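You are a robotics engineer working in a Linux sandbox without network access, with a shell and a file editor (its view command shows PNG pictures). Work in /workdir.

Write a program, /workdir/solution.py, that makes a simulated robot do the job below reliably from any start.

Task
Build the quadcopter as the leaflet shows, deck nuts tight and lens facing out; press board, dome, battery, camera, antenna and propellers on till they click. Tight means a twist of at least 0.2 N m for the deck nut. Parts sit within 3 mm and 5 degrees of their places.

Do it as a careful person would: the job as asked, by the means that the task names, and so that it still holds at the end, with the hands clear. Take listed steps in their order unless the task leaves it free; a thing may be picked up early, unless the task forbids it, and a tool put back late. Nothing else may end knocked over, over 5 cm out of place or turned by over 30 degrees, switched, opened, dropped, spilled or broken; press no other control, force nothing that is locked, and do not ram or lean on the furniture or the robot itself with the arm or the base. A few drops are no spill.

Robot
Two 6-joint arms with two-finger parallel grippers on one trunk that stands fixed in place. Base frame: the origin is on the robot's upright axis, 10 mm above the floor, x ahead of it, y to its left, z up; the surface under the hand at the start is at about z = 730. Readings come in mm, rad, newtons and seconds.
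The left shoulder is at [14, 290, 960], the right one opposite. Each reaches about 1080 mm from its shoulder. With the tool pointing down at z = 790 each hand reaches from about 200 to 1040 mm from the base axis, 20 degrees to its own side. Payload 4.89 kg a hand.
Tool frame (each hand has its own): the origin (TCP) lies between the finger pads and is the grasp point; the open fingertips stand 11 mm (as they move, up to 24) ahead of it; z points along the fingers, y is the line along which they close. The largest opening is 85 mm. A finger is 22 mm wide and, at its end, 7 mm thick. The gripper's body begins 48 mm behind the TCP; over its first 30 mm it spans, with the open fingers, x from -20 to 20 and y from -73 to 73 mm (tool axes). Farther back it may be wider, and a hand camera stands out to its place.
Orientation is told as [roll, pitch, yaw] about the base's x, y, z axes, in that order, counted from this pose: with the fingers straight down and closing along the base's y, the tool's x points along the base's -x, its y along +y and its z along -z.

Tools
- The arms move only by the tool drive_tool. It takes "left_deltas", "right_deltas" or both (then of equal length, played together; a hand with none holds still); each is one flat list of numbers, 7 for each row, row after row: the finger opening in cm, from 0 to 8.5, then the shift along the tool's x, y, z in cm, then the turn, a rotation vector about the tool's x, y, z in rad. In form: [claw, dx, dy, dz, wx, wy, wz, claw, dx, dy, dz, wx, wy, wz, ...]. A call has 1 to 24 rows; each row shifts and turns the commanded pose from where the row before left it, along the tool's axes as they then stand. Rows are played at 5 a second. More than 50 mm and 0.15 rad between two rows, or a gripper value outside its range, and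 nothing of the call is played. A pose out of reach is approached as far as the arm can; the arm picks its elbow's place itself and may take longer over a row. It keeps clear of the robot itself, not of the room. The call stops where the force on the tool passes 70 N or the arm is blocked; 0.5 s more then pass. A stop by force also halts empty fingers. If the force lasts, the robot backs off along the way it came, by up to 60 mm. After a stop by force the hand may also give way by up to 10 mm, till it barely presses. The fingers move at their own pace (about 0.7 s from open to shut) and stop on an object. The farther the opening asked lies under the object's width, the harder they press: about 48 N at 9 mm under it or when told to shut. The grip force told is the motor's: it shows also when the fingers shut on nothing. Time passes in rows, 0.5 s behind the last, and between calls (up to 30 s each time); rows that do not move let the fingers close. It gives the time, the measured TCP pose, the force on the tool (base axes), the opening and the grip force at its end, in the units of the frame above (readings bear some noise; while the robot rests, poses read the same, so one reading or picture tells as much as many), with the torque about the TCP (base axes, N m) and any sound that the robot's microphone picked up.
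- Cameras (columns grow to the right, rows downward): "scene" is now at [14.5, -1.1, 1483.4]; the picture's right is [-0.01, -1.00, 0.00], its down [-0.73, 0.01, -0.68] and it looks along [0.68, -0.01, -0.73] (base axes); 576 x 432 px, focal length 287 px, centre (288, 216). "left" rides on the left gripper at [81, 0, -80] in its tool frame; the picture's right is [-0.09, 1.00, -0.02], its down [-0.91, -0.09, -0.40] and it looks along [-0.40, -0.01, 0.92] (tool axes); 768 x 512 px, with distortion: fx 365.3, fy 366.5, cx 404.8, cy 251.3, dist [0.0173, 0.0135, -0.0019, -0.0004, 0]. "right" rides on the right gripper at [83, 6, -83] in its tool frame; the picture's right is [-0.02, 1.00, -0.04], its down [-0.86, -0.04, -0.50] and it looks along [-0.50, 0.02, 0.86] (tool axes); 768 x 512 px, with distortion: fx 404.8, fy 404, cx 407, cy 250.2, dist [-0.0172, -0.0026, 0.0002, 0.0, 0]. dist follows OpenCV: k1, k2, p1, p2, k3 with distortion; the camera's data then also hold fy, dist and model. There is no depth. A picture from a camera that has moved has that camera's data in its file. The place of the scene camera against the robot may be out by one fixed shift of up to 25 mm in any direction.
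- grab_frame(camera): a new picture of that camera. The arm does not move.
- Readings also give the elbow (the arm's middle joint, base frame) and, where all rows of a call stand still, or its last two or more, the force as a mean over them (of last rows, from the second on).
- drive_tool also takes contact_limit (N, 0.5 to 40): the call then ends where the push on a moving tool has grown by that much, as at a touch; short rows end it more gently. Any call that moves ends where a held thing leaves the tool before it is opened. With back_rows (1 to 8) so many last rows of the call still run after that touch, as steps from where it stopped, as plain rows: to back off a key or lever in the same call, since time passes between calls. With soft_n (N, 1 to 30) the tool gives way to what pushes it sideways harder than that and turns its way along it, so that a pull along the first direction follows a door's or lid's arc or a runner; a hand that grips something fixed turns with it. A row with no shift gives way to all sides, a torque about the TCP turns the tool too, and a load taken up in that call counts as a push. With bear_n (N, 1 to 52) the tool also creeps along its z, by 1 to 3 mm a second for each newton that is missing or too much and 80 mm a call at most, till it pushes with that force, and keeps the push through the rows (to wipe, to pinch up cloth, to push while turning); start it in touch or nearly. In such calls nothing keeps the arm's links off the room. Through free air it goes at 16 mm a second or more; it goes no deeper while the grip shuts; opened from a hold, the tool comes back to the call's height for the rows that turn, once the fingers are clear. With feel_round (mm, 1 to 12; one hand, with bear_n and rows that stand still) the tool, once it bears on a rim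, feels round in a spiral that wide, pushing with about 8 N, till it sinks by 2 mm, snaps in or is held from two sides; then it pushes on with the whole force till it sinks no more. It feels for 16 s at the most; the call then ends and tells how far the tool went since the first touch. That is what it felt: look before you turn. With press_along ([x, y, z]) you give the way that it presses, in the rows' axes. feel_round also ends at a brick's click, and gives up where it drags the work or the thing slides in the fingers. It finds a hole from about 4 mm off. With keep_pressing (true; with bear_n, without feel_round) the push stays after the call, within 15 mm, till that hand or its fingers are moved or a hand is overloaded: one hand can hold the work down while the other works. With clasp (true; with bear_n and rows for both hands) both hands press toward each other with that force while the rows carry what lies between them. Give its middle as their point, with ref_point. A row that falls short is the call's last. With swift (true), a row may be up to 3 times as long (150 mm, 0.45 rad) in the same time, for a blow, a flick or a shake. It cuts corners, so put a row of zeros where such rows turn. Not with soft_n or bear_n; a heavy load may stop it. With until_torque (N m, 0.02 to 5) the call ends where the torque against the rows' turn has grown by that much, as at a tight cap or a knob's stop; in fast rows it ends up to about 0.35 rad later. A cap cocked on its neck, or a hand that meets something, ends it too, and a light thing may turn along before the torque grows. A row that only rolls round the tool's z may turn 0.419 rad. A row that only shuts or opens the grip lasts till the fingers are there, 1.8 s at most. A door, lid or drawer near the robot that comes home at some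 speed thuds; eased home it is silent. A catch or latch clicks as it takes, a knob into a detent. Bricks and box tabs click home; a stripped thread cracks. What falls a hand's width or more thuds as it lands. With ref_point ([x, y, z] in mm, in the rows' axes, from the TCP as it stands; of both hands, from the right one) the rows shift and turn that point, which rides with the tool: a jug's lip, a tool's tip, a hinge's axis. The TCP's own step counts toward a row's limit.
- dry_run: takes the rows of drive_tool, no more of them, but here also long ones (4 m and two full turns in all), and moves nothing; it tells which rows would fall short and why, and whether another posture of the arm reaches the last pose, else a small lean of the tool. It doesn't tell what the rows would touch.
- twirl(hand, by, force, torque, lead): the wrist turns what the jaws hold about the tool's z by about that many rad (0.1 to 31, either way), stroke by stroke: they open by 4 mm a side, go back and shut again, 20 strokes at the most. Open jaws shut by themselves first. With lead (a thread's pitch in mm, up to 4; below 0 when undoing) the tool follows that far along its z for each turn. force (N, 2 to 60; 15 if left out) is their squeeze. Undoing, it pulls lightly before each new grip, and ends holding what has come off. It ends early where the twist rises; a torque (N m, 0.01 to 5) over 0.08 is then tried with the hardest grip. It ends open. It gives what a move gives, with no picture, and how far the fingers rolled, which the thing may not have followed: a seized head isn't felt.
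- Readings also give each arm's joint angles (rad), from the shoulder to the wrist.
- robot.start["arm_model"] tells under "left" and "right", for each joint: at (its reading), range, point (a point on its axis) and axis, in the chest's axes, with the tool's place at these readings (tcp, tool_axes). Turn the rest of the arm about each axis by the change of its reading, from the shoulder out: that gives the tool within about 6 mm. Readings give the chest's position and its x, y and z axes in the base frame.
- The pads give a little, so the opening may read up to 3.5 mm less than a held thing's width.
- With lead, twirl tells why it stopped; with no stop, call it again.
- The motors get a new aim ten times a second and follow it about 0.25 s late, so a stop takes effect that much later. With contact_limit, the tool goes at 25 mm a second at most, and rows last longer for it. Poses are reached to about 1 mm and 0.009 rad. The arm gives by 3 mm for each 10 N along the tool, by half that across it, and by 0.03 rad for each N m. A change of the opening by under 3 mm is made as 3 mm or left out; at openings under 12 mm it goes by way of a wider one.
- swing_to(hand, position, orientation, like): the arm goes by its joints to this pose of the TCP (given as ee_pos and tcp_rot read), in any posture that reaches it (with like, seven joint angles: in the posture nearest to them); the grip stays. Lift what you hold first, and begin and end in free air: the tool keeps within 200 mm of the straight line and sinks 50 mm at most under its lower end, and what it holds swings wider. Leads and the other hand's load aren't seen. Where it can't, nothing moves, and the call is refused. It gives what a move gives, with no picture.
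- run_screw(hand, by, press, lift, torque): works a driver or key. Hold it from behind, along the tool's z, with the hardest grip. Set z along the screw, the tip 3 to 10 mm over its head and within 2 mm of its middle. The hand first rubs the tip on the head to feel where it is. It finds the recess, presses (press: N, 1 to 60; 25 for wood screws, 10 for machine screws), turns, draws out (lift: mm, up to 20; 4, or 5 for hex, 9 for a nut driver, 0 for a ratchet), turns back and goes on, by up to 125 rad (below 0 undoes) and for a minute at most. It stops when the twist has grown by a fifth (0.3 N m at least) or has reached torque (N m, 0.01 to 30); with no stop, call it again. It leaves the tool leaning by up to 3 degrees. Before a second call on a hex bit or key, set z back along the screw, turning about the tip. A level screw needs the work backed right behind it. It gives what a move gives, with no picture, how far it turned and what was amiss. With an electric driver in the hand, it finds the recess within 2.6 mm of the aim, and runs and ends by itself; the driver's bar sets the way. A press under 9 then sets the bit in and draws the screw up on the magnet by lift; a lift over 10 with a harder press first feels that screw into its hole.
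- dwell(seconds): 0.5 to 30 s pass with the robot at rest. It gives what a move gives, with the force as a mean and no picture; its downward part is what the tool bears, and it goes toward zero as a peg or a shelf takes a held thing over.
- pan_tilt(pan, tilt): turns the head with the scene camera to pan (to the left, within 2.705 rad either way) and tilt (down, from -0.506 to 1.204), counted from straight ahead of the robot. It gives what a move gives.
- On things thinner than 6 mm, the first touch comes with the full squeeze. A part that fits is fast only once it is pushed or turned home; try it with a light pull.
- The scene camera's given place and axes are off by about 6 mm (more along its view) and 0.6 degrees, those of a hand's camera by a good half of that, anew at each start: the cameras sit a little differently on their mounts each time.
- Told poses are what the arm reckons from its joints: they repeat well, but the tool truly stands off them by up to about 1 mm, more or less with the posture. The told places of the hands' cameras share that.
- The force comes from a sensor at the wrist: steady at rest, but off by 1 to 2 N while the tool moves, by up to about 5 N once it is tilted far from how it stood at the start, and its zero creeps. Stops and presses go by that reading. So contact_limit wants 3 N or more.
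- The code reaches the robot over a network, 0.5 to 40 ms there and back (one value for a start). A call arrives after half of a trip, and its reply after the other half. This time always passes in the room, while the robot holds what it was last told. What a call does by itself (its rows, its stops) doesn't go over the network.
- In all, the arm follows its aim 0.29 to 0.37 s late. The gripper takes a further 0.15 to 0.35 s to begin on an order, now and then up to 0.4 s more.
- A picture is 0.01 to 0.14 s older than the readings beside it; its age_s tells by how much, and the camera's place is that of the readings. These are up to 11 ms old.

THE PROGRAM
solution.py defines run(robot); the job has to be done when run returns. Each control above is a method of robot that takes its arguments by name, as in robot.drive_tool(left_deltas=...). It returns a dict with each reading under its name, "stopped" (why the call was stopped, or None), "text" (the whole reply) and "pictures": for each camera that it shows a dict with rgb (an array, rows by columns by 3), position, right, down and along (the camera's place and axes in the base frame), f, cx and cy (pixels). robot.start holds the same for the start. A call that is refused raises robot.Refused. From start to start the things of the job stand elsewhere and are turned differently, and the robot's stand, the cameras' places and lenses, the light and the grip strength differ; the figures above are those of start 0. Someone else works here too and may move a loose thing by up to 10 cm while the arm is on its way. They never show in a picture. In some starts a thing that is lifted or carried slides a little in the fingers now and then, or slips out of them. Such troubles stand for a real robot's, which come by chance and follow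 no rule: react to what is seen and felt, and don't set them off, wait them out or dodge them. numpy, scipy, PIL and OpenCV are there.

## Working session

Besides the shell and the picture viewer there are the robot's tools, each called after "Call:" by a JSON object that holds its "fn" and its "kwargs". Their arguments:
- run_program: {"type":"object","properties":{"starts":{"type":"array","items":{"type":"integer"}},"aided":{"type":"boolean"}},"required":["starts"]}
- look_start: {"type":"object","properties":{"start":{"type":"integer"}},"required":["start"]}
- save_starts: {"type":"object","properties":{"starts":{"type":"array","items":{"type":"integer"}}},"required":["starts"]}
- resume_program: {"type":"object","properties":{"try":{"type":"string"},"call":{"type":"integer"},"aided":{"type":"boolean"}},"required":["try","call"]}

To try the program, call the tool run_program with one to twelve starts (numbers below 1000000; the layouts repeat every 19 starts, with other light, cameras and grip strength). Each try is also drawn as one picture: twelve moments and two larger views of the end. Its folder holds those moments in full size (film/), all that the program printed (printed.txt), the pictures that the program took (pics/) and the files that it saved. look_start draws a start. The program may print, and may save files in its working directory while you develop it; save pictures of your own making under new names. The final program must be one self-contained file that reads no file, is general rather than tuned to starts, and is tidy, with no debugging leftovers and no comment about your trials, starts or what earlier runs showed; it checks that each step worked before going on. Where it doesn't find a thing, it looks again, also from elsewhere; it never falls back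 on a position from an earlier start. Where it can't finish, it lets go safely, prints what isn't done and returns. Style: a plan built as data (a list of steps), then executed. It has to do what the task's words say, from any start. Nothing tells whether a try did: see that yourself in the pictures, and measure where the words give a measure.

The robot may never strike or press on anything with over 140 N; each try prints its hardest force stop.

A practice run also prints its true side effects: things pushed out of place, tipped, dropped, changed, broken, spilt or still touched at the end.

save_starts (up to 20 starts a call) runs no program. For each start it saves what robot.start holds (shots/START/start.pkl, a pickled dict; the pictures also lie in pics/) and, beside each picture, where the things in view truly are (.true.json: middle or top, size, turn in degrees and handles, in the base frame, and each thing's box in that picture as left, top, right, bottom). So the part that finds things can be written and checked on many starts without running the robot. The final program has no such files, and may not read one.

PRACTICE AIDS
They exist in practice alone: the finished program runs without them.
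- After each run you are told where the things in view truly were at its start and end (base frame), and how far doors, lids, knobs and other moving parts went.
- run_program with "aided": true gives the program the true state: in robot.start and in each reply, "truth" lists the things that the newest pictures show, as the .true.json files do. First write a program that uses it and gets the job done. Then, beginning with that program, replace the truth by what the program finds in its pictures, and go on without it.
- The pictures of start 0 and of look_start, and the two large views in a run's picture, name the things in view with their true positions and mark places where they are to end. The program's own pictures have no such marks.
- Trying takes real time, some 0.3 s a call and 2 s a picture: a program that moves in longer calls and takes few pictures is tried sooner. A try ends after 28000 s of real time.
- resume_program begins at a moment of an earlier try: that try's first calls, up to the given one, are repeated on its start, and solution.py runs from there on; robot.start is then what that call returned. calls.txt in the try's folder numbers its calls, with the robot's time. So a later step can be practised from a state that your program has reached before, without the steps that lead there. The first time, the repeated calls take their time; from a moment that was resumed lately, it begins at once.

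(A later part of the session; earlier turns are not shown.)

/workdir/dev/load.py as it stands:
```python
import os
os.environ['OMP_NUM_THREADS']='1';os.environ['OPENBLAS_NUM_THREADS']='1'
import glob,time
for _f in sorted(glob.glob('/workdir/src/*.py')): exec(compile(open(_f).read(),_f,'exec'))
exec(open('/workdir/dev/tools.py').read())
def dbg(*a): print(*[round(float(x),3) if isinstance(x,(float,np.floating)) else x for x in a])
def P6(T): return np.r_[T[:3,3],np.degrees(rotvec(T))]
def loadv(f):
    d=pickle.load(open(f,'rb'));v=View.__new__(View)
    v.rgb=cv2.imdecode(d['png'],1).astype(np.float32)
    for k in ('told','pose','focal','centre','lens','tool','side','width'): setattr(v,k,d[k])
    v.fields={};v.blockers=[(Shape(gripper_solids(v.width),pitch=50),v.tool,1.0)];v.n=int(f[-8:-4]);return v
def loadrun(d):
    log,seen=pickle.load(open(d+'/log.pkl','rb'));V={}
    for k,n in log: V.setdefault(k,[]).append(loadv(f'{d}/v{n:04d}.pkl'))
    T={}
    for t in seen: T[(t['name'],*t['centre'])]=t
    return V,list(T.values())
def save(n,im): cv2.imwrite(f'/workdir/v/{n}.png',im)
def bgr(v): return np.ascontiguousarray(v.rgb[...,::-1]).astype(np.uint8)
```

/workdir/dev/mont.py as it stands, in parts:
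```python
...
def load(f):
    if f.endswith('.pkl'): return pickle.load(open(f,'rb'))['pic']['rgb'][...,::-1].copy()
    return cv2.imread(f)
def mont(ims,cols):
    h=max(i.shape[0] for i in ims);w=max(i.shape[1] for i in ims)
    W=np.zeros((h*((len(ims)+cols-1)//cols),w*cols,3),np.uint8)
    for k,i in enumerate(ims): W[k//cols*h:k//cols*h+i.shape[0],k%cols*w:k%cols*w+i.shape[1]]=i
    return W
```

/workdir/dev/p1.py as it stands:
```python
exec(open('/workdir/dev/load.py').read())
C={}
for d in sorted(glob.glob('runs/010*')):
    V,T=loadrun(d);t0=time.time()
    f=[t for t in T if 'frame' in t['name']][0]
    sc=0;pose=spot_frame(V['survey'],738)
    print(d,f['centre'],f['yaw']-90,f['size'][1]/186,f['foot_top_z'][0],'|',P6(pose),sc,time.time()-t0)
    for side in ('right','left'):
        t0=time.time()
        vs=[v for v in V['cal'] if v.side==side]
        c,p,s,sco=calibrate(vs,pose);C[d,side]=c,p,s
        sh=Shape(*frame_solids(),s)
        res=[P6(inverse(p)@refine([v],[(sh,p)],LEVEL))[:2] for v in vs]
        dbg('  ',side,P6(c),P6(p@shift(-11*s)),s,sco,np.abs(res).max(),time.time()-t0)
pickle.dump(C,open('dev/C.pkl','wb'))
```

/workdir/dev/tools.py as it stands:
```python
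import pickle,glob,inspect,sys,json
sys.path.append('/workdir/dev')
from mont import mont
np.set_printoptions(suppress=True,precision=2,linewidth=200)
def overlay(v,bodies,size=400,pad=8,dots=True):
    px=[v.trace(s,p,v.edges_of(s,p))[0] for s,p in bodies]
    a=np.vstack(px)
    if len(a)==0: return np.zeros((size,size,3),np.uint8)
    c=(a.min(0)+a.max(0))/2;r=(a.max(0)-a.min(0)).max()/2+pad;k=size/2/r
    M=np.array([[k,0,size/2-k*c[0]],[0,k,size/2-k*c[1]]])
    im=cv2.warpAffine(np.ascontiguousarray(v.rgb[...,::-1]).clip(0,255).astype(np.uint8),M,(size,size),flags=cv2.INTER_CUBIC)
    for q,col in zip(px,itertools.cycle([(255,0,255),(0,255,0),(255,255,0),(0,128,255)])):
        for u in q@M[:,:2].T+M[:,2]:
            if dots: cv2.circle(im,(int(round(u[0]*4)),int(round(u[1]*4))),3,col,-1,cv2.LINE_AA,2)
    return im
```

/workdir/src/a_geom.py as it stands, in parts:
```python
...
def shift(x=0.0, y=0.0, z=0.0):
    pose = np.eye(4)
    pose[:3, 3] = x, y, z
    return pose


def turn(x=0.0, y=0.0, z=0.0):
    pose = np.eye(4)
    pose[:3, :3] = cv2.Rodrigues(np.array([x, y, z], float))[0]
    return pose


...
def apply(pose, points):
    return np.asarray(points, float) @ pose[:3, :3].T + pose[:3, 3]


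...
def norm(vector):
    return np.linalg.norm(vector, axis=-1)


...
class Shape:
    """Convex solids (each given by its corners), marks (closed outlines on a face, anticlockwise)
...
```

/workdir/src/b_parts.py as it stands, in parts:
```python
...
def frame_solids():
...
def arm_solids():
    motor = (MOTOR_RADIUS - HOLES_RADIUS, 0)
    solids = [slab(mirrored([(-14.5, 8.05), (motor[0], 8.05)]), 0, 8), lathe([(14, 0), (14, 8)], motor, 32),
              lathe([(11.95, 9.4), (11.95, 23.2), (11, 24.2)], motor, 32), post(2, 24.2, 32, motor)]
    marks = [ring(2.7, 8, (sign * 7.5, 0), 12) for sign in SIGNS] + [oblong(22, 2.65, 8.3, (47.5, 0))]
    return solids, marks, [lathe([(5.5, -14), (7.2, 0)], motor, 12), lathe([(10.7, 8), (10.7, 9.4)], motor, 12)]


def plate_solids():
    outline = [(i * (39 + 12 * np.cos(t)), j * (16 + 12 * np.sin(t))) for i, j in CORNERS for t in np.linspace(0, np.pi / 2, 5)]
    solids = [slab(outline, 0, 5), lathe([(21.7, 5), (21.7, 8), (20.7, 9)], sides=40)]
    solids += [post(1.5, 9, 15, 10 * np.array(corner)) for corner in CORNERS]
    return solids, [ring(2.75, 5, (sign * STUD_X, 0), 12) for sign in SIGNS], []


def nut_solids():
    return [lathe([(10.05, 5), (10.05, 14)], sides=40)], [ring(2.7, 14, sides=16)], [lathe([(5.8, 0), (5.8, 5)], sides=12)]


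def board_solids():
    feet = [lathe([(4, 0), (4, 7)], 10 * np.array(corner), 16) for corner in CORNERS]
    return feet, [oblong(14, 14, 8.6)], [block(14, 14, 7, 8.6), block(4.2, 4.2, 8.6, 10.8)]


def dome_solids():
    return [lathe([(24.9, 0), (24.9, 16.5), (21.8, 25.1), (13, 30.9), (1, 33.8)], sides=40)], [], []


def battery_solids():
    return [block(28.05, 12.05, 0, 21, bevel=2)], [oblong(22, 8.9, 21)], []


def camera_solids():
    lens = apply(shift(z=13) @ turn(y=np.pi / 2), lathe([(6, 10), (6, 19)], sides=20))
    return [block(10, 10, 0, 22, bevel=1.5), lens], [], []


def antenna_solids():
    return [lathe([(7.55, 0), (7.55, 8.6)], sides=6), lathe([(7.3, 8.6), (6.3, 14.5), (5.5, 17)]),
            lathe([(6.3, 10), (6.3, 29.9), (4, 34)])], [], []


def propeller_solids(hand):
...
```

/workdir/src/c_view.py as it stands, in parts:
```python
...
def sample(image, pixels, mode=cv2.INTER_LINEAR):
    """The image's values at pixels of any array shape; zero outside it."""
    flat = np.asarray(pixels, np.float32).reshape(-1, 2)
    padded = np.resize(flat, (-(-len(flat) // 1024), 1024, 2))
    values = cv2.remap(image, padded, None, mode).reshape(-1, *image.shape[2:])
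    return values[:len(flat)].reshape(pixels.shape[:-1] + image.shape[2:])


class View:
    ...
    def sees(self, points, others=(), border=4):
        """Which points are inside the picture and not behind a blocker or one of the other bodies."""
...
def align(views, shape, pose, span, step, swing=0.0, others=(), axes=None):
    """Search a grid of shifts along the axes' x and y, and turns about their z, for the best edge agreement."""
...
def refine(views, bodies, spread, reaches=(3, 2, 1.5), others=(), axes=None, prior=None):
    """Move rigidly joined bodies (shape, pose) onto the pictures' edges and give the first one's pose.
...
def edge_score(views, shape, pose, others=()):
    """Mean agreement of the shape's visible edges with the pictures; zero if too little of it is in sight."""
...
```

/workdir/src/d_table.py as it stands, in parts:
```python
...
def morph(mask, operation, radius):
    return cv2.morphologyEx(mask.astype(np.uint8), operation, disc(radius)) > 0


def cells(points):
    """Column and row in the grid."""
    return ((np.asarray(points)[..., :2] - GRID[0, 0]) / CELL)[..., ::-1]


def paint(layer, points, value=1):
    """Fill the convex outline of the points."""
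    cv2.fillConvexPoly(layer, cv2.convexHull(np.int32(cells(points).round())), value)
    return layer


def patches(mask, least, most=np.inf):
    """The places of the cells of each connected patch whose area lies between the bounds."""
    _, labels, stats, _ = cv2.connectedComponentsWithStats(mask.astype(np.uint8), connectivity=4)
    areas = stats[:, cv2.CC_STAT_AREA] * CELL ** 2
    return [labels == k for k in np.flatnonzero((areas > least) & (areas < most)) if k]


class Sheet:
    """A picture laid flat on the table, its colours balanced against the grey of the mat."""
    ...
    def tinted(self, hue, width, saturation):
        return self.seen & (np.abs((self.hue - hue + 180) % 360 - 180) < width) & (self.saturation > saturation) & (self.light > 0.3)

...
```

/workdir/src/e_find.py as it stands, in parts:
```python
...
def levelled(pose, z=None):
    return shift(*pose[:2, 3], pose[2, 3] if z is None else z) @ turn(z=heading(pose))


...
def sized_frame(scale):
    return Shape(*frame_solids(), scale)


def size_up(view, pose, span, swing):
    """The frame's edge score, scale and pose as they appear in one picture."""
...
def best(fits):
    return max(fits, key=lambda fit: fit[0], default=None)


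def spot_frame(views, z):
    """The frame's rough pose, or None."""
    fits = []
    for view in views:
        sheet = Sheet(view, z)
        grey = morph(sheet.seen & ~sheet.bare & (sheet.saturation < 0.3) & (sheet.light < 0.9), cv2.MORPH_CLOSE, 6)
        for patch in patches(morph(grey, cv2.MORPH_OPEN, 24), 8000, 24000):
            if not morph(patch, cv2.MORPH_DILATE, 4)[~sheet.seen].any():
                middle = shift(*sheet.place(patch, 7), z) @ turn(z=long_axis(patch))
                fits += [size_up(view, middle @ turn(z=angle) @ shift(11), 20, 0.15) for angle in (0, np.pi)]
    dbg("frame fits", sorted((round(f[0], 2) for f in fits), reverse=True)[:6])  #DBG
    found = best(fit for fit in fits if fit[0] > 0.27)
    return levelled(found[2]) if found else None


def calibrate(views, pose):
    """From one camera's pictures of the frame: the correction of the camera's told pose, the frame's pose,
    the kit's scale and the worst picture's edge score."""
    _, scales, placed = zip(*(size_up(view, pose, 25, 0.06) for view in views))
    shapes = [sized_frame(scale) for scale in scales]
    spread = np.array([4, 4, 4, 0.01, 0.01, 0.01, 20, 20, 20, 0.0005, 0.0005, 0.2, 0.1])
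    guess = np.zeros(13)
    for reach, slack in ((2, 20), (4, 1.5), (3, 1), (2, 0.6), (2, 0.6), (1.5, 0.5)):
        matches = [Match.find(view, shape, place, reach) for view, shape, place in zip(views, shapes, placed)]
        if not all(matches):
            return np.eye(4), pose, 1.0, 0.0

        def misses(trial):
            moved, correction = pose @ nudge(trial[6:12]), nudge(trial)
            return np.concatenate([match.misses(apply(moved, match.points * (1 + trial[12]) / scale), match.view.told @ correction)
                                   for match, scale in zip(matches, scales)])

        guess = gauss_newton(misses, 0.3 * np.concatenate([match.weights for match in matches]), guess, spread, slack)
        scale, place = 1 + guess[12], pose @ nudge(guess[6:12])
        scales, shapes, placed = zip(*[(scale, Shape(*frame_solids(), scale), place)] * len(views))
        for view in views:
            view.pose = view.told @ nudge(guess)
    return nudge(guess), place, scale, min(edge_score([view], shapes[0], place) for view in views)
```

View /workdir/v/m1.png

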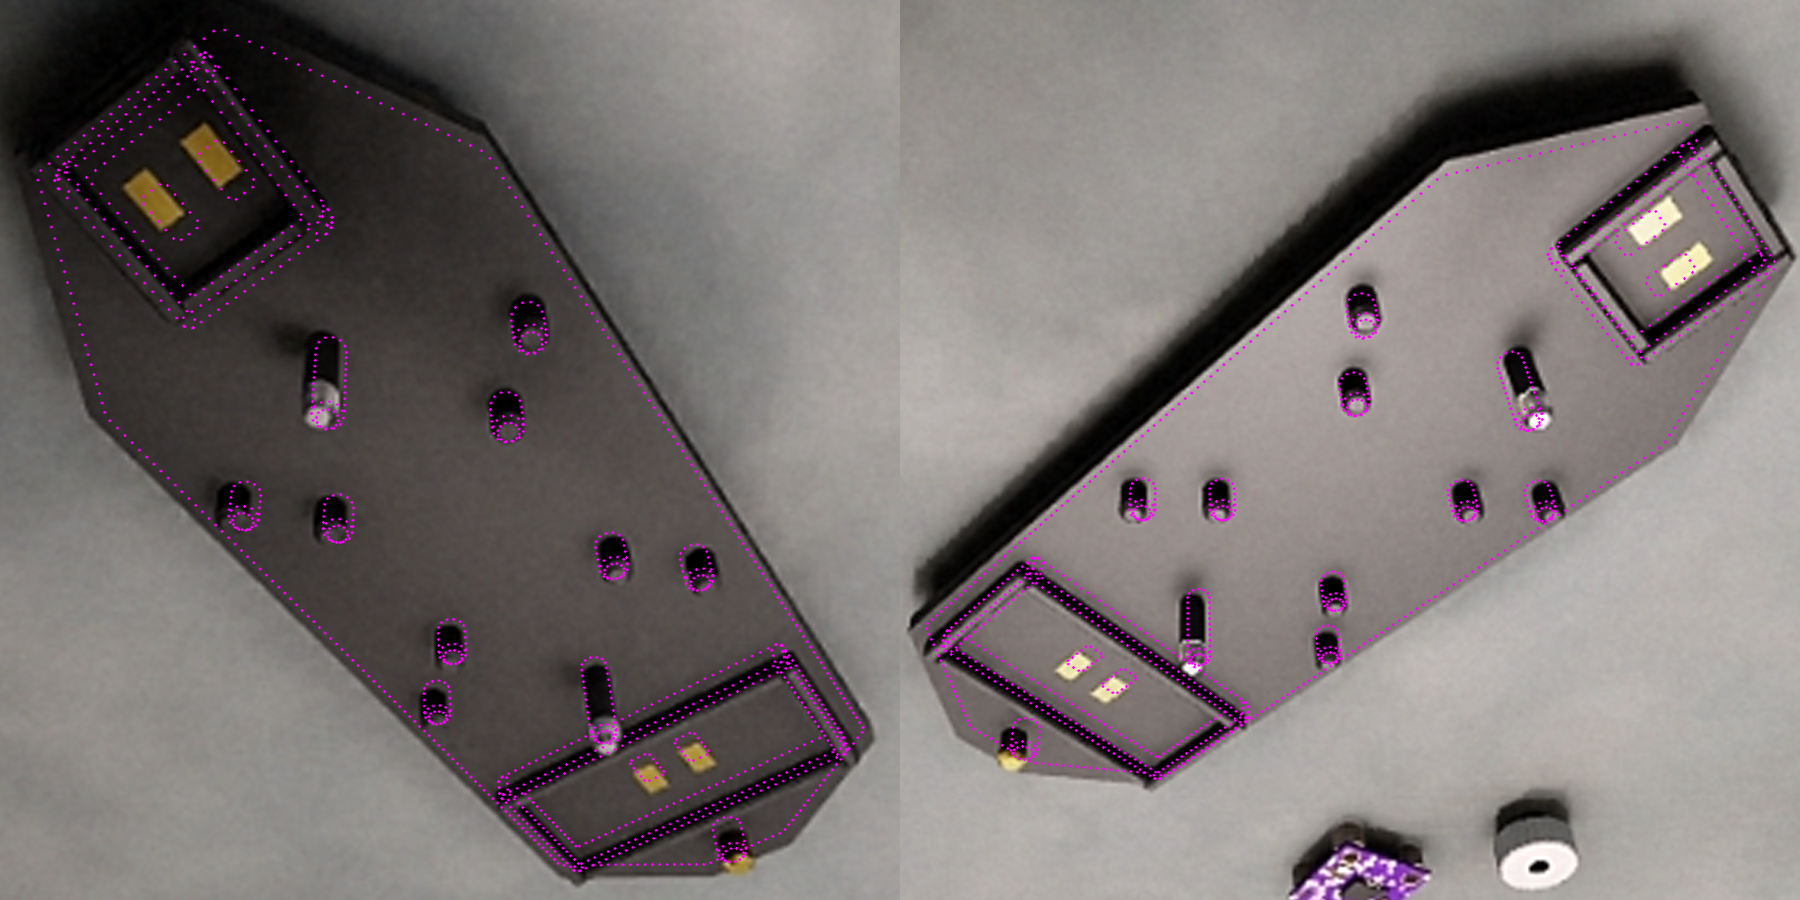

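```bash
cd /workdir && python3 - <<'EOF'
s=open('/workdir/src/e_find.py').read()
s=s.replace('''        grey = morph(sheet.seen & ~sheet.bare & (sheet.saturation < 0.3) & (sheet.light < 0.9), cv2.MORPH_CLOSE, 6)
''','''        grey = morph(sheet.seen & ~sheet.bare & (sheet.saturation < 0.3) & (sheet.light < 0.9), cv2.MORPH_CLOSE, 6)
        DBG.append(np.dstack([grey, morph(grey, cv2.MORPH_OPEN, 24), sheet.seen]).astype(np.uint8) * 255)
''')
exec(open('/workdir/dev/load.py').read());exec(s);DBG=[]
for d in ('25','34'):
    V,T=loadrun('runs/010_start'+d);spot_frame(V['survey'],738)
save('m1',cv2.resize(mont(DBG,4),None,fx=.5,fy=.5))
EOF
sed -i "s/vs=\[v for v in V\['cal'\] if v.side==side\]/vs=[v for v in V['cal']+V['survey'] if v.side==side and v.sees(apply(pose,sized_frame(1.0).corners)).mean()>.9]/; s/    print(d,f/    if pose is None: continue\n    print(d,f/" dev/p1.py; python3 dev/p1.py
```

```text
frame fits []
frame fits []
frame fits [0.43, 0.42, 0.24, 0.22]
runs/010_start21 [619.0, -103.0, 746.0] -166.0 0.9354838709677419 731.0 | [ 601.84 -104.27  739.63   -0.     -0.   -165.56] 0 2.9708821773529053
   right [ 3.7   2.14 -5.61 -0.22 -0.23 -0.24] [ 619.36 -102.66  730.81    0.     -0.   -165.72] 0.936 0.415 0.241 3.918
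   left [-1.22 -0.04 -4.01 -0.24  0.27  0.36] [ 619.24 -102.66  730.12   -0.     -0.   -165.78] 0.937 0.336 0.349 4.991
frame fits [0.44, 0.42, 0.24, 0.24]
runs/010_start23 [668.0, 18.0, 754.0] -193.0 0.9354838709677419 739.0 | [660.42  14.18 738.51   0.     0.   166.51] 0 3.3858137130737305
   right [ 2.37 -1.67  6.97  0.55  0.17  0.17] [667.9   18.06 738.93  -0.01  -0.   166.71] 0.936 0.403 0.355 4.004
   left [-2.61  2.26 -7.88 -0.26  0.07  0.01] [667.78  18.2  739.07  -0.    -0.   166.71] 0.936 0.412 0.367 4.652
frame fits []
frame fits [0.39, 0.22]
runs/010_start32 [466.0, 20.0, 746.0] -93.0 0.9408602150537635 731.0 | [462.42  12.92 737.4   -0.    -0.   -93.86] 0 1.9272794723510742
   right [-0.29 -1.67 -4.81 -0.59 -0.01 -0.03] [465.68  20.64 730.28  -0.    -0.   -93.41] 0.941 0.395 0.366 3.484
   left [ 0.95 -1.57  4.93  0.02 -0.16 -0.44] [465.27  20.79 729.94   0.     0.   -93.47] 0.939 0.39 0.158 3.524
frame fits [0.51, 0.27]
runs/010_start33 [639.0, 107.0, 760.0] -182.0 0.989247311827957 744.0 | [624.85 102.51 738.78   0.     0.   178.23] 0 2.157510757446289
   right [ 3.54 -0.44 -1.95 -0.62  0.2  -0.  ] [638.7  106.88 743.48  -0.    -0.   178.25] 0.991 0.41 0.126 4.146
   left [ 0.36  3.97 -2.17 -0.04  0.34  0.07] [639.1  106.43 743.53  -0.    -0.   178.21] 0.991 0.4 0.248 4.98
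frame fits []
```

View /workdir/v/m1.png

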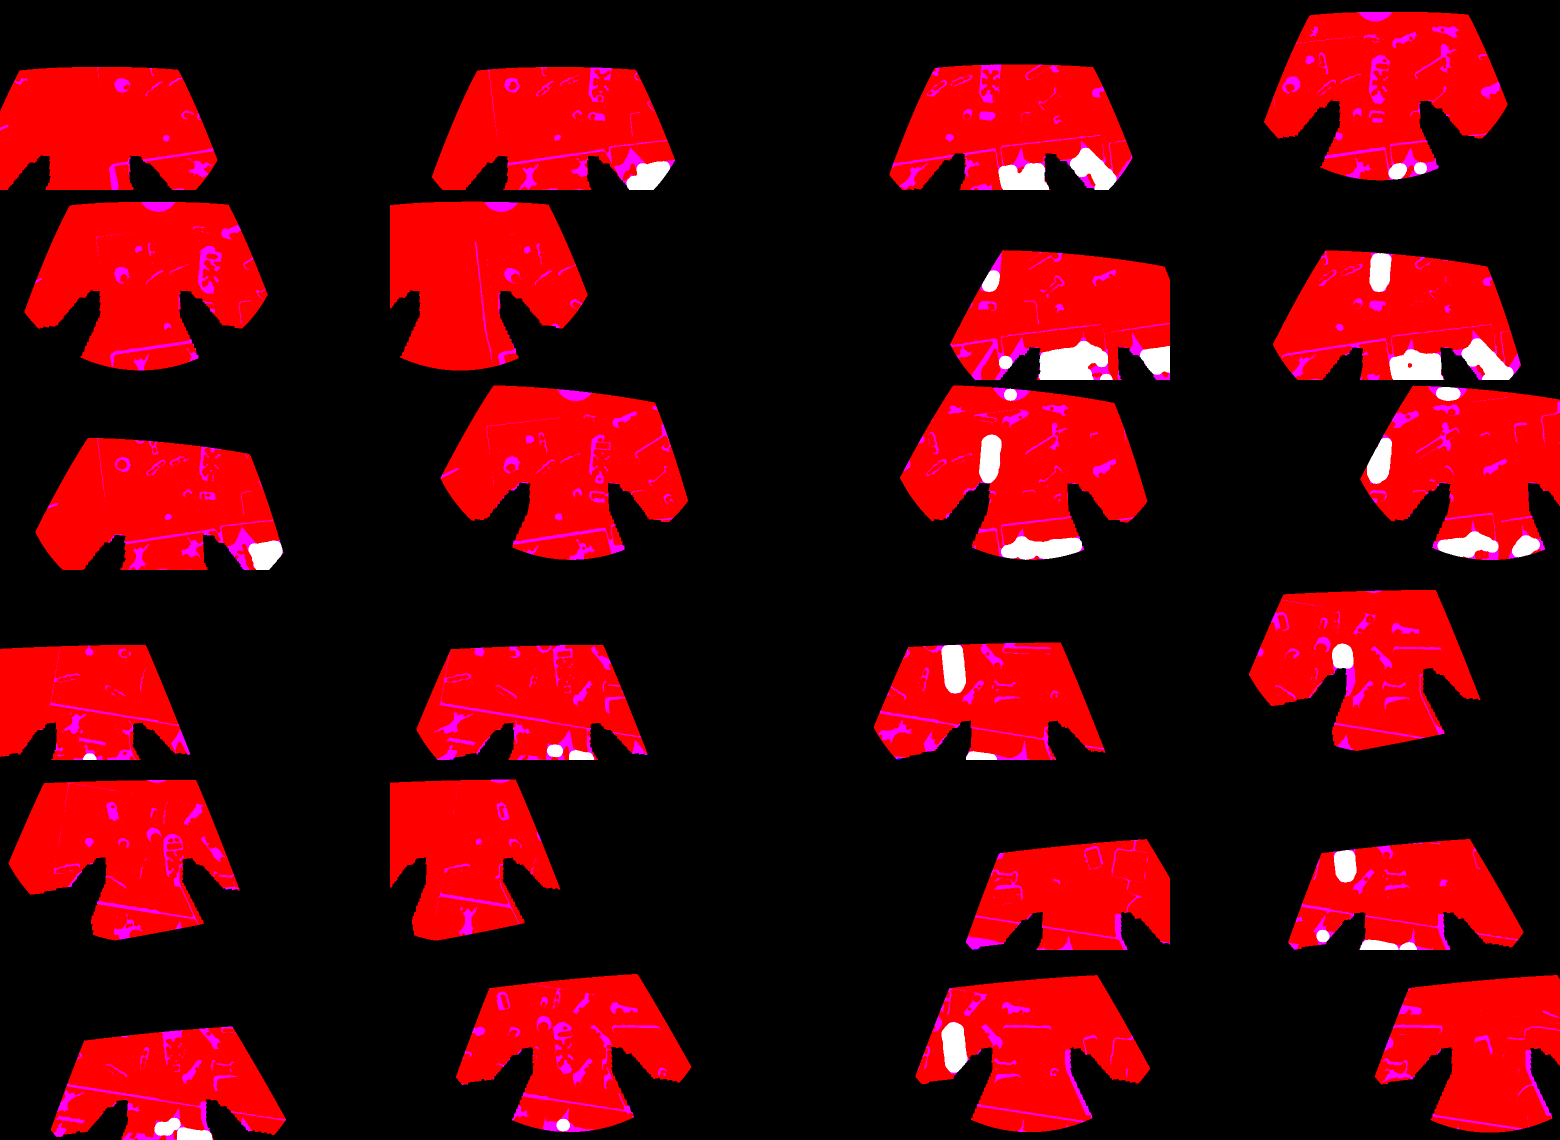

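```bash
cd /workdir && python3 - <<'EOF'
s=open('/workdir/src/e_find.py').read()
a=s.index('def spot_frame');b=s.index('def calibrate')
s=s[:a]+'''def in_sight(views, shape, pose, share=0.9):
    """The views that show most of a body, the nearest first."""
    points = apply(pose, shape.points[::1 + len(shape.points) // 60])
    return sorted((view for view in views if view.sees(points).mean() >= share), key=lambda view: norm(view.eye - points.mean(0)))


def spot_frame(views, z):
    """The frame's rough pose, or None: it is a long grey thing with bare mat around it."""
    sheets = [Sheet(view, z) for view in views]
    seen = np.maximum(sum(sheet.seen for sheet in sheets), 1).astype(np.float32)
    bare = [morph(sheet.bare, cv2.MORPH_OPEN, 14) for sheet in sheets]
    grey = sum(sheet.seen & ~free & (sheet.saturation < 0.25) for sheet, free in zip(sheets, bare)) / seen
    bare = sum(bare) / seen
    offsets = GRID[:131, :131] - GRID[65, 65]
    angles, likeness = np.arange(18) * np.pi / 18, []
    for angle in angles:
        along, across = np.moveaxis(np.abs(offsets @ turn(z=angle)[:2, :2]), 2, 0)
        outside = np.maximum(along - 90, across - 33)
        zones = (grey, outside < 0), (bare, (outside > 10) & (outside < 30))
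        likeness.append(sum(cv2.filter2D(layer, -1, zone / zone.sum()) for layer, zone in zones))
    likeness = np.array(likeness)
    for _ in range(5):
        k, row, column = np.unravel_index(likeness.argmax(), likeness.shape)
        likeness[:, norm(GRID - GRID[row, column]) < 30] = 0
        middle = shift(*GRID[row, column], z) @ turn(z=angles[k])
        found = best(size_up(view, middle @ turn(z=angle) @ shift(11), 28, 0.2)
                     for view in in_sight(views, sized_frame(1.0), middle, 0.75)[:3] for angle in (0, np.pi))
        dbg("frame fit", found and found[0])  #DBG
        if found and found[0] > 0.3:
            return levelled(found[2])
    return None


'''+s[b:]
open('/workdir/src/e_find.py','w').write(s)
EOF
python3 dev/p1.py
```

```text
frame fit 0.426
runs/010_start21 [619.0, -103.0, 746.0] -166.0 0.9354838709677419 731.0 | [ 602.04 -104.35  739.33   -0.     -0.   -165.6 ] 0 4.935844421386719
   right [ 3.7   2.15 -5.62 -0.22 -0.23 -0.24] [ 619.36 -102.66  730.81    0.     -0.   -165.72] 0.936 0.415 0.239 3.808
   left [-1.22 -0.04 -4.01 -0.24  0.27  0.36] [ 619.24 -102.66  730.12   -0.     -0.   -165.78] 0.937 0.336 0.35 4.305
frame fit 0.437
runs/010_start23 [668.0, 18.0, 754.0] -193.0 0.9354838709677419 739.0 | [660.4   14.23 738.59   0.     0.   166.54] 0 4.774990081787109
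   right [ 2.37 -1.66  6.96  0.55  0.17  0.17] [667.9   18.06 738.93  -0.01  -0.   166.71] 0.936 0.403 0.355 3.856
   left [-2.61  2.26 -7.88 -0.26  0.07  0.01] [667.78  18.2  739.07  -0.    -0.   166.71] 0.936 0.412 0.363 4.185
frame fit 0.429
runs/010_start25 [578.0, 62.0, 753.0] -5.0 0.9516129032258065 737.0 | [588.71  61.45 738.82   0.     0.    -5.27] 0 4.3908302783966064
   right [ 0.55 -0.38 -4.78 -0.56  0.23 -0.17] [579.38  62.04 736.79  -0.    -0.01  -5.26] 0.955 0.408 0.387 3.352
   left [ 0.68  3.68 -1.58 -0.23  0.17 -0.1 ] [578.37  62.87 737.48  -0.    -0.    -5.07] 0.953 0.394 0.337 3.41
frame fit 0.462
runs/010_start32 [466.0, 20.0, 746.0] -93.0 0.9408602150537635 731.0 | [463.85  10.06 740.6   -0.    -0.   -93.83] 0 4.474785327911377
   right [-0.29 -1.67 -4.81 -0.59 -0.01 -0.03] [465.68  20.63 730.28  -0.    -0.   -93.41] 0.941 0.395 0.368 3.495
   left [ 0.95 -1.57  4.93  0.02 -0.16 -0.44] [465.27  20.79 729.94   0.     0.   -93.47] 0.939 0.39 0.156 3.447
frame fit 0.51
runs/010_start33 [639.0, 107.0, 760.0] -182.0 0.989247311827957 744.0 | [625.37 104.15 738.75   0.     0.   178.23] 0 4.398447036743164
   right [ 3.54 -0.45 -1.95 -0.62  0.2  -0.  ] [638.7  106.88 743.48  -0.    -0.   178.25] 0.991 0.41 0.125 3.815
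   left [ 0.36  3.96 -2.17 -0.04  0.34  0.07] [639.1  106.43 743.53  -0.    -0.   178.21] 0.991 0.4 0.248 4.329
frame fit 0.503
runs/010_start34 [651.0, -75.0, 753.0] 6.0 0.9946236559139785 737.0 | [661.7  -82.19 739.53   0.     0.     5.99] 0 4.445985317230225
   right [ 5.72 -0.67 -0.77  0.32  0.15 -0.11] [650.37 -75.4  736.44  -0.     0.     6.09] 0.998 0.469 0.248 3.76
   left [ 3.93  1.8  -6.9  -0.2   0.42  0.05] [650.72 -75.62 736.66  -0.    -0.     6.12] 0.998 0.428 0.291 3.271
```

```bash
cd /workdir && cat >> src/b_parts.py <<'EOF'


def leaning(*degrees):
    """Orientations, each tipped about x and y by a pair of angles."""
    return tuple(turn(x=np.radians(x)) @ turn(y=np.radians(y)) for x, y in degrees)


@dataclass(frozen=True, eq=False)
class Kind:
    name: str
    solids: tuple
    count: int
    folds: int  # it looks alike so many times in a turn about its z; 0 if it is round
    tint: tuple  # hue, tolerance and least saturation of the patch by which it is spotted; empty if it is grey
    patch: tuple  # that patch's middle in the part's axes, and its area
    rests: tuple = leaning((0, 0))  # how it usually lies


RED, YELLOW, ORANGE, GREEN, BLUE, PURPLE = (355, 22, 0.22), (56, 14, 0.25), (24, 14, 0.35), (140, 45, 0.15), (222, 24, 0.25), (280, 35, 0.1)
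FRAME = Kind("frame", frame_solids(), 1, 1, (), (-11, 0, 7, 13500))
RED_ARM = Kind("red arm", arm_solids(), 2, 1, RED, (79.5, 0, 23, 550), leaning((0, -8.9), (0, 0)))
YELLOW_ARM = replace(RED_ARM, name="yellow arm", tint=YELLOW)
PLATE = Kind("deck plate", plate_solids(), 1, 2, GREEN, (0, 0, 5, 6000), leaning((0, 0), (0, 12), (0, -12), (14, 0), (-14, 0)))
NUT = Kind("deck nut", nut_solids(), 2, 0, (), (0, 0, 8, 800))
BOARD = Kind("board", board_solids(), 1, 4, PURPLE, (0, 0, 8, 800))
DOME = Kind("dome", dome_solids(), 1, 0, (), (0, 0, 12, 3000))
BATTERY = Kind("battery", battery_solids(), 1, 2, BLUE, (0, 0, 14, 1900))
CAMERA = Kind("camera", camera_solids(), 1, 1, ORANGE, (0, 0, 14, 650))
ANTENNA = Kind("antenna", antenna_solids(), 1, 6, (), (0, 0, 17, 1000), leaning((0, 94), (0, 0)))
RED_PROPELLER = Kind("red propeller", propeller_solids(1), 2, 2, RED, (0, 0, 7, 1100))
YELLOW_PROPELLER = replace(RED_PROPELLER, name="yellow propeller", solids=propeller_solids(-1), tint=YELLOW)
KINDS = (FRAME, PLATE, RED_ARM, YELLOW_ARM, RED_PROPELLER, YELLOW_PROPELLER, BATTERY, CAMERA, BOARD, NUT, DOME, ANTENNA)
EOF
cat >> src/e_find.py <<'EOF'


# ----------------------------------------------------------------------------
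# What lies where
# ----------------------------------------------------------------------------

CLUTTER_HEIGHT, BOX_HEIGHT, WALL_HEIGHT = 42.0, 90.0, 280.0


@dataclass(eq=False)
class Part:
    kind: Kind
    shape: Shape
    pose: np.ndarray
    score: float = 1.0

    @property
    def middle(self):
        return apply(self.pose, self.shape.middle)

    def body(self, swell=0.5):
        return self.shape, self.pose, swell


class Table:
    """The mat, the things on it that are not of the kit, and the kit's parts."""

    def __init__(self, z, scale):
        self.z, self.scale = z, scale
        self.shapes = {kind: Shape(*kind.solids, scale) for kind in KINDS}
        self.parts = []
        self.mat = np.zeros(GRID.shape[:2], bool)
        self.wall = np.zeros_like(self.mat)
        self.clutter = np.zeros(self.mat.shape, np.float32)

    def rested(self, kind, pose):
        """The pose, raised or lowered till the part touches the table."""
        return shift(z=self.z - apply(pose, self.shapes[kind].corners)[:, 2].min()) @ pose

    def covered(self, sheet, margin):
        """The cells that known parts hide in a picture."""
        layer, eye = np.zeros(self.mat.shape, np.uint8), sheet.view.eye
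        for part in self.parts:
            for solid in part.shape.solids:
                corners = apply(part.pose, solid)
                behind = eye + (corners - eye) * (eye[2] - self.z) / np.maximum(eye[2] - corners[:, 2:], 10)
                paint(layer, np.vstack([corners, behind]))
        return morph(layer, cv2.MORPH_DILATE, margin)

    def outline(self, sheets):
        """Find the mat's extent, and the wall of leaflet stands behind it."""
        votes, seen = sum(sheet.bare for sheet in sheets), sum(sheet.seen for sheet in sheets)
        bare = max(patches(morph(votes > 0.5 * seen, cv2.MORPH_OPEN, 6), 0), key=np.sum)
        self.mat = paint(np.zeros(self.mat.shape, np.uint8), GRID[morph(bare, cv2.MORPH_OPEN, 24)]) > 0
        self.wall = np.maximum.accumulate(self.mat, axis=0) & ~self.mat & (GRID[..., 0] > 700)

    def chart(self, sheets):
        """Mark what is neither bare mat nor a known part."""
        bare = sum(sheet.bare for sheet in sheets)
        unknown = [sheet.marked & ~self.covered(sheet, 8) for sheet in sheets]
        purple = sum(sheet.tinted(*PURPLE) & marked for sheet, marked in zip(sheets, unknown))
        things = morph(morph((sum(unknown) > bare) & self.mat, cv2.MORPH_OPEN, 3), cv2.MORPH_CLOSE, 6)
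        heights = np.where(morph(purple > bare, cv2.MORPH_OPEN, 6), BOX_HEIGHT, CLUTTER_HEIGHT) * things
        self.clutter = np.where(bare + sum(unknown) > 0, heights, self.clutter).astype(np.float32)

    def seeds(self, kind, sheet):
        """Places in a picture where an unknown thing has about the colour and size of this kind."""
        area = kind.patch[3]
        if kind.tint:
            mask = morph(morph(sheet.tinted(*kind.tint), cv2.MORPH_CLOSE, 6), cv2.MORPH_OPEN, 2) & ~self.covered(sheet, 2)
        else:
            mask = morph(sheet.seen & ~morph(sheet.bare, cv2.MORPH_OPEN, 10) & self.mat & ~self.covered(sheet, 4), cv2.MORPH_OPEN, 0.2 * area ** 0.5)
        places = [sheet.place(patch, kind.patch[2]) for patch in patches(mask, 0.3 * area, 2.6 * area)]
        near = morph(self.mat, cv2.MORPH_DILATE, 10).astype(np.float32)
        return [place for place in places if sample(near, cells(place)[None])[0] > 0.5]

    def guesses(self, kind, place, rests):
        """Poses in which the kind's patch lies at a place, each with the range of turns that it stands for."""
        for rest in rests:
            folds = kind.folds if abs(rest[2, 2]) > 0.9 else 1
            count = max(1, 12 // folds) if folds else 1
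            for k in range(count):
                pose = shift(*place) @ turn(z=k * np.pi / 6) @ rest @ shift(*-self.scale * np.array(kind.patch[:3]))
                yield self.rested(kind, pose), np.pi / 12 * (folds > 0)

    def identify(self, kind, place, views, rests):
        """The part of this kind that fits the pictures best near a place."""
        shape, others = self.shapes[kind], [part.body() for part in self.parts if norm(part.middle[:2] - place) < 160]
        views = in_sight(views, shape, shift(*place, self.z) @ shift(*-shape.middle[:2]), 0.6)[:3]
        poses = [align(views[:2], shape, pose, 12, 2, swing) for pose, swing in self.guesses(kind, place, rests)]
        fits = []
        for pose in sorted(poses, key=lambda pose: -edge_score(views[:2], shape, pose))[:3]:
            pose = refine(views, [(shape, align(views, shape, pose, 2, 0.7, 0.04))], (3, 3, 0.2, 0.004, 0.004, 0.1), others=others)
            fits.append(Part(kind, shape, pose, edge_score(views, shape, pose, others)))
        return max(fits, key=lambda part: part.score)

    def spot(self, kind, sheets, rests):
        """Add the missing parts of a kind that the pictures show."""
        missing = kind.count - sum(part.kind is kind for part in self.parts)
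        if not missing:
            return
        seeds = [(norm(place - sheet.view.eye[:2]), place) for sheet in sheets for place in self.seeds(kind, sheet)]
        tried, found = [], []
        for _, place in sorted(seeds, key=lambda seed: seed[0]):
            if all(norm(place - other) > 12 for other in tried):
                tried.append(place)
                found.append(self.identify(kind, place, [sheet.view for sheet in sheets], rests))
        CANDS.extend(found)  #DBG
        for part in sorted(found, key=lambda part: -part.score):
            if missing and part.score > 0.15 and all(norm(part.middle - other.middle) > 12 for other in self.parts):
                self.parts.append(part)
                missing -= 1
EOF
cat > dev/p2.py <<'EOF'
exec(open('/workdir/dev/load.py').read())
C=pickle.load(open('dev/C.pkl','rb'));ims=[];S={}
def truth_of(p,T):
    w=p.kind.name.split()
    c=[t for t in T if all(x in t['name'] for x in w) and 'rest' not in t['name']]
    return min([norm(np.array(t['centre'][:2])-p.middle[:2]) for t in c],default=99)
def draw(tb):
    im=np.zeros(GRID.shape[:2]+(3,),np.uint8);im[tb.mat]=90;im[tb.wall]=(0,0,120);im[tb.clutter>0]=(0,160,255);im[tb.clutter>50]=(255,0,160)
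    for p in tb.parts:
        for s in p.shape.solids: paint(im,apply(p.pose,s),(0,255,0))
    return im
for d in sorted(glob.glob('runs/010*')):
    V,T=loadrun(d);t0=time.time();CANDS=[]
    for v in V['survey']: v.pose=v.told@C[d,v.side][0]
    _,fr,sc=C[d,'right'];tb=Table(fr[2,3],sc)
    sheets=[Sheet(v,tb.z) for v in V['survey']];tb.outline(sheets)
    for k in KINDS: tb.spot(k,sheets,k.rests)
    tb.chart(sheets);ims.append(draw(tb))
    print(d,len(tb.parts),round(time.time()-t0),len(CANDS),[(p.kind.name,round(p.score,2),p.middle[:2].round()) for p in tb.parts if truth_of(p,T)>2.5])
    for k in KINDS:
        a=S.setdefault(k.name,([],[]))
        a[0].extend(round(p.score,2) for p in tb.parts if p.kind is k and truth_of(p,T)<2.5)
        a[1].extend(round(p.score,2) for p in CANDS if p.kind is k and truth_of(p,T)>6 and all(norm(p.middle-q.middle)>6 or q.kind is not k for q in tb.parts))
for k,(a,b) in S.items(): print(k,sorted(a)[:6],'false',sorted(b)[::-1][:5])
save('m1',mont(ims,2))
EOF
python3 dev/p2.py
```

```text
runs/010_start21 16 30 71 []
runs/010_start23 17 54 152 [('yellow arm', 0.48, array([519., 317.])), ('yellow propeller', 0.58, array([ 808., -286.])), ('antenna', 0.29, array([615., 328.]))]
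runs/010_start25 17 55 154 [('yellow arm', 0.32, array([497., 338.]))]
runs/010_start32 17 32 85 [('dome', 0.43, array([ 669., -152.]))]
runs/010_start33 17 45 129 [('dome', 0.51, array([ 598., -100.]))]
runs/010_start34 17 46 108 [('deck nut', 0.22, array([ 459., -159.])), ('dome', 0.52, array([ 555., -159.]))]
frame [0.4, 0.4, 0.41, 0.43, 0.44, 0.48] false [0.29, 0.26, 0.12, 0.12, 0.11]
deck plate [0.35, 0.46, 0.48, 0.49, 0.49, 0.49] false [0.24, 0.14, 0.12]
red arm [0.56, 0.56, 0.57, 0.58, 0.59, 0.6] false [0.29, 0.2, 0.19, 0.18, 0.18]
yellow arm [0.47, 0.53, 0.56, 0.57, 0.58, 0.61] false [0.31, 0.28, 0.27, 0.27, 0.25]
red propeller [0.61, 0.61, 0.63, 0.64, 0.64, 0.65] false [0.39, 0.22, 0.2, 0.19, 0.17]
yellow propeller [0.63, 0.64, 0.65, 0.66, 0.67, 0.69] false [0.4, 0.4, 0.39, 0.39, 0.39]
battery [0.59, 0.59, 0.59, 0.6, 0.63, 0.64] false [0.37, 0.19]
camera [0.41, 0.47, 0.5, 0.54, 0.54, 0.54] false [0.27, 0.23, 0.21, 0.2, 0.19]
board [0.31, 0.41, 0.47, 0.5, 0.57] false [0.21, 0.15]
deck nut [0.55, 0.56, 0.6, 0.62, 0.62, 0.63] false [0.35, 0.27, 0.26, 0.23, 0.22]
dome [0.53, 0.58, 0.6] false [0.41, 0.39, 0.34, 0.33, 0.33]
antenna [0.43, 0.53, 0.54, 0.57, 0.64] false [0.31, 0.29, 0.29, 0.28, 0.28]
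```

View /workdir/v/m1.png

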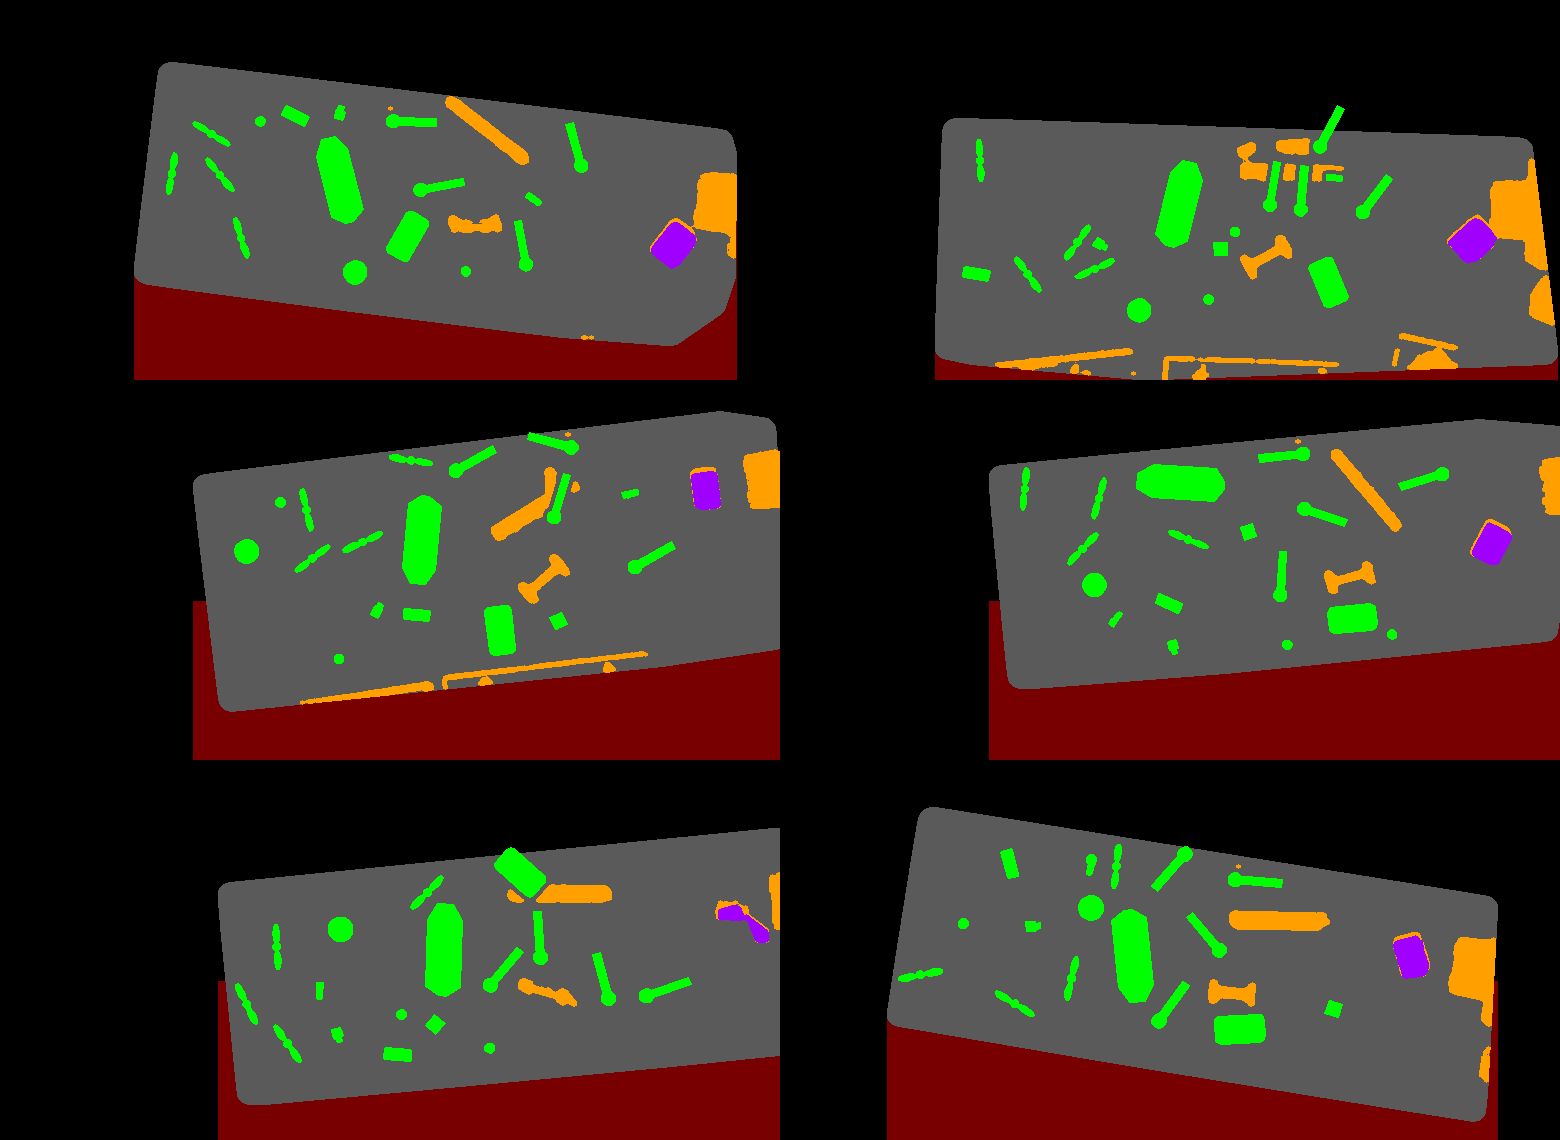

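```bash
cd /workdir && cat > dev/p3.py <<'EOF'
exec(open('/workdir/dev/load.py').read())
C=pickle.load(open('dev/C.pkl','rb'));ims=[];CANDS=[];o=[]
for n,pl,dm in ((23,(553,302),(879,-63)),(25,(533,327),(601,-288)),(33,(650,300),(600,-97))):
    d=f'runs/010_start{n}';V,T=loadrun(d)
    for v in V['survey']: v.pose=v.told@C[d,v.side][0]
    _,fr,sc=C[d,'right'];tb=Table(fr[2,3],sc)
    sheets=[Sheet(v,tb.z) for v in V['survey']];tb.outline(sheets)
    print([(i,(p-pl).round()) for i,s in enumerate(sheets) for p in tb.seeds(YELLOW_ARM,s) if norm(p-pl)<40])
    seen=np.maximum(1,sum(s.seen for s in sheets))
    g=lambda a:cv2.applyColorMap(np.uint8(np.clip(a,0,1)*255),cv2.COLORMAP_JET)
    if n<30: ims+=[g(sum(s.bare for s in sheets)/seen),g(8*sum(s.saturation*s.seen for s in sheets)/seen)]
    p=tb.identify(DOME,np.array(dm,float),V['survey'],DOME.rests)
    o+=[overlay(v,[(p.shape,p.pose),(p.shape,shift(*dm,tb.z))],260) for v in in_sight(V['survey'],p.shape,p.pose)[:2]]
save('m1',np.vstack([mont(ims,2),mont(o,6)]))
EOF
python3 dev/p3.py
```

```text
[(3, array([3., 5.])), (6, array([ 1., -5.])), (11, array([ 6., -8.]))]
[(2, array([2., 5.])), (3, array([6., 7.])), (10, array([-28., -27.])), (11, array([ 4., -4.]))]
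[(2, array([ 3., -1.])), (3, array([6., 1.])), (6, array([ 2., -4.])), (7, array([2., 2.])), (9, array([11., 13.]))]
```

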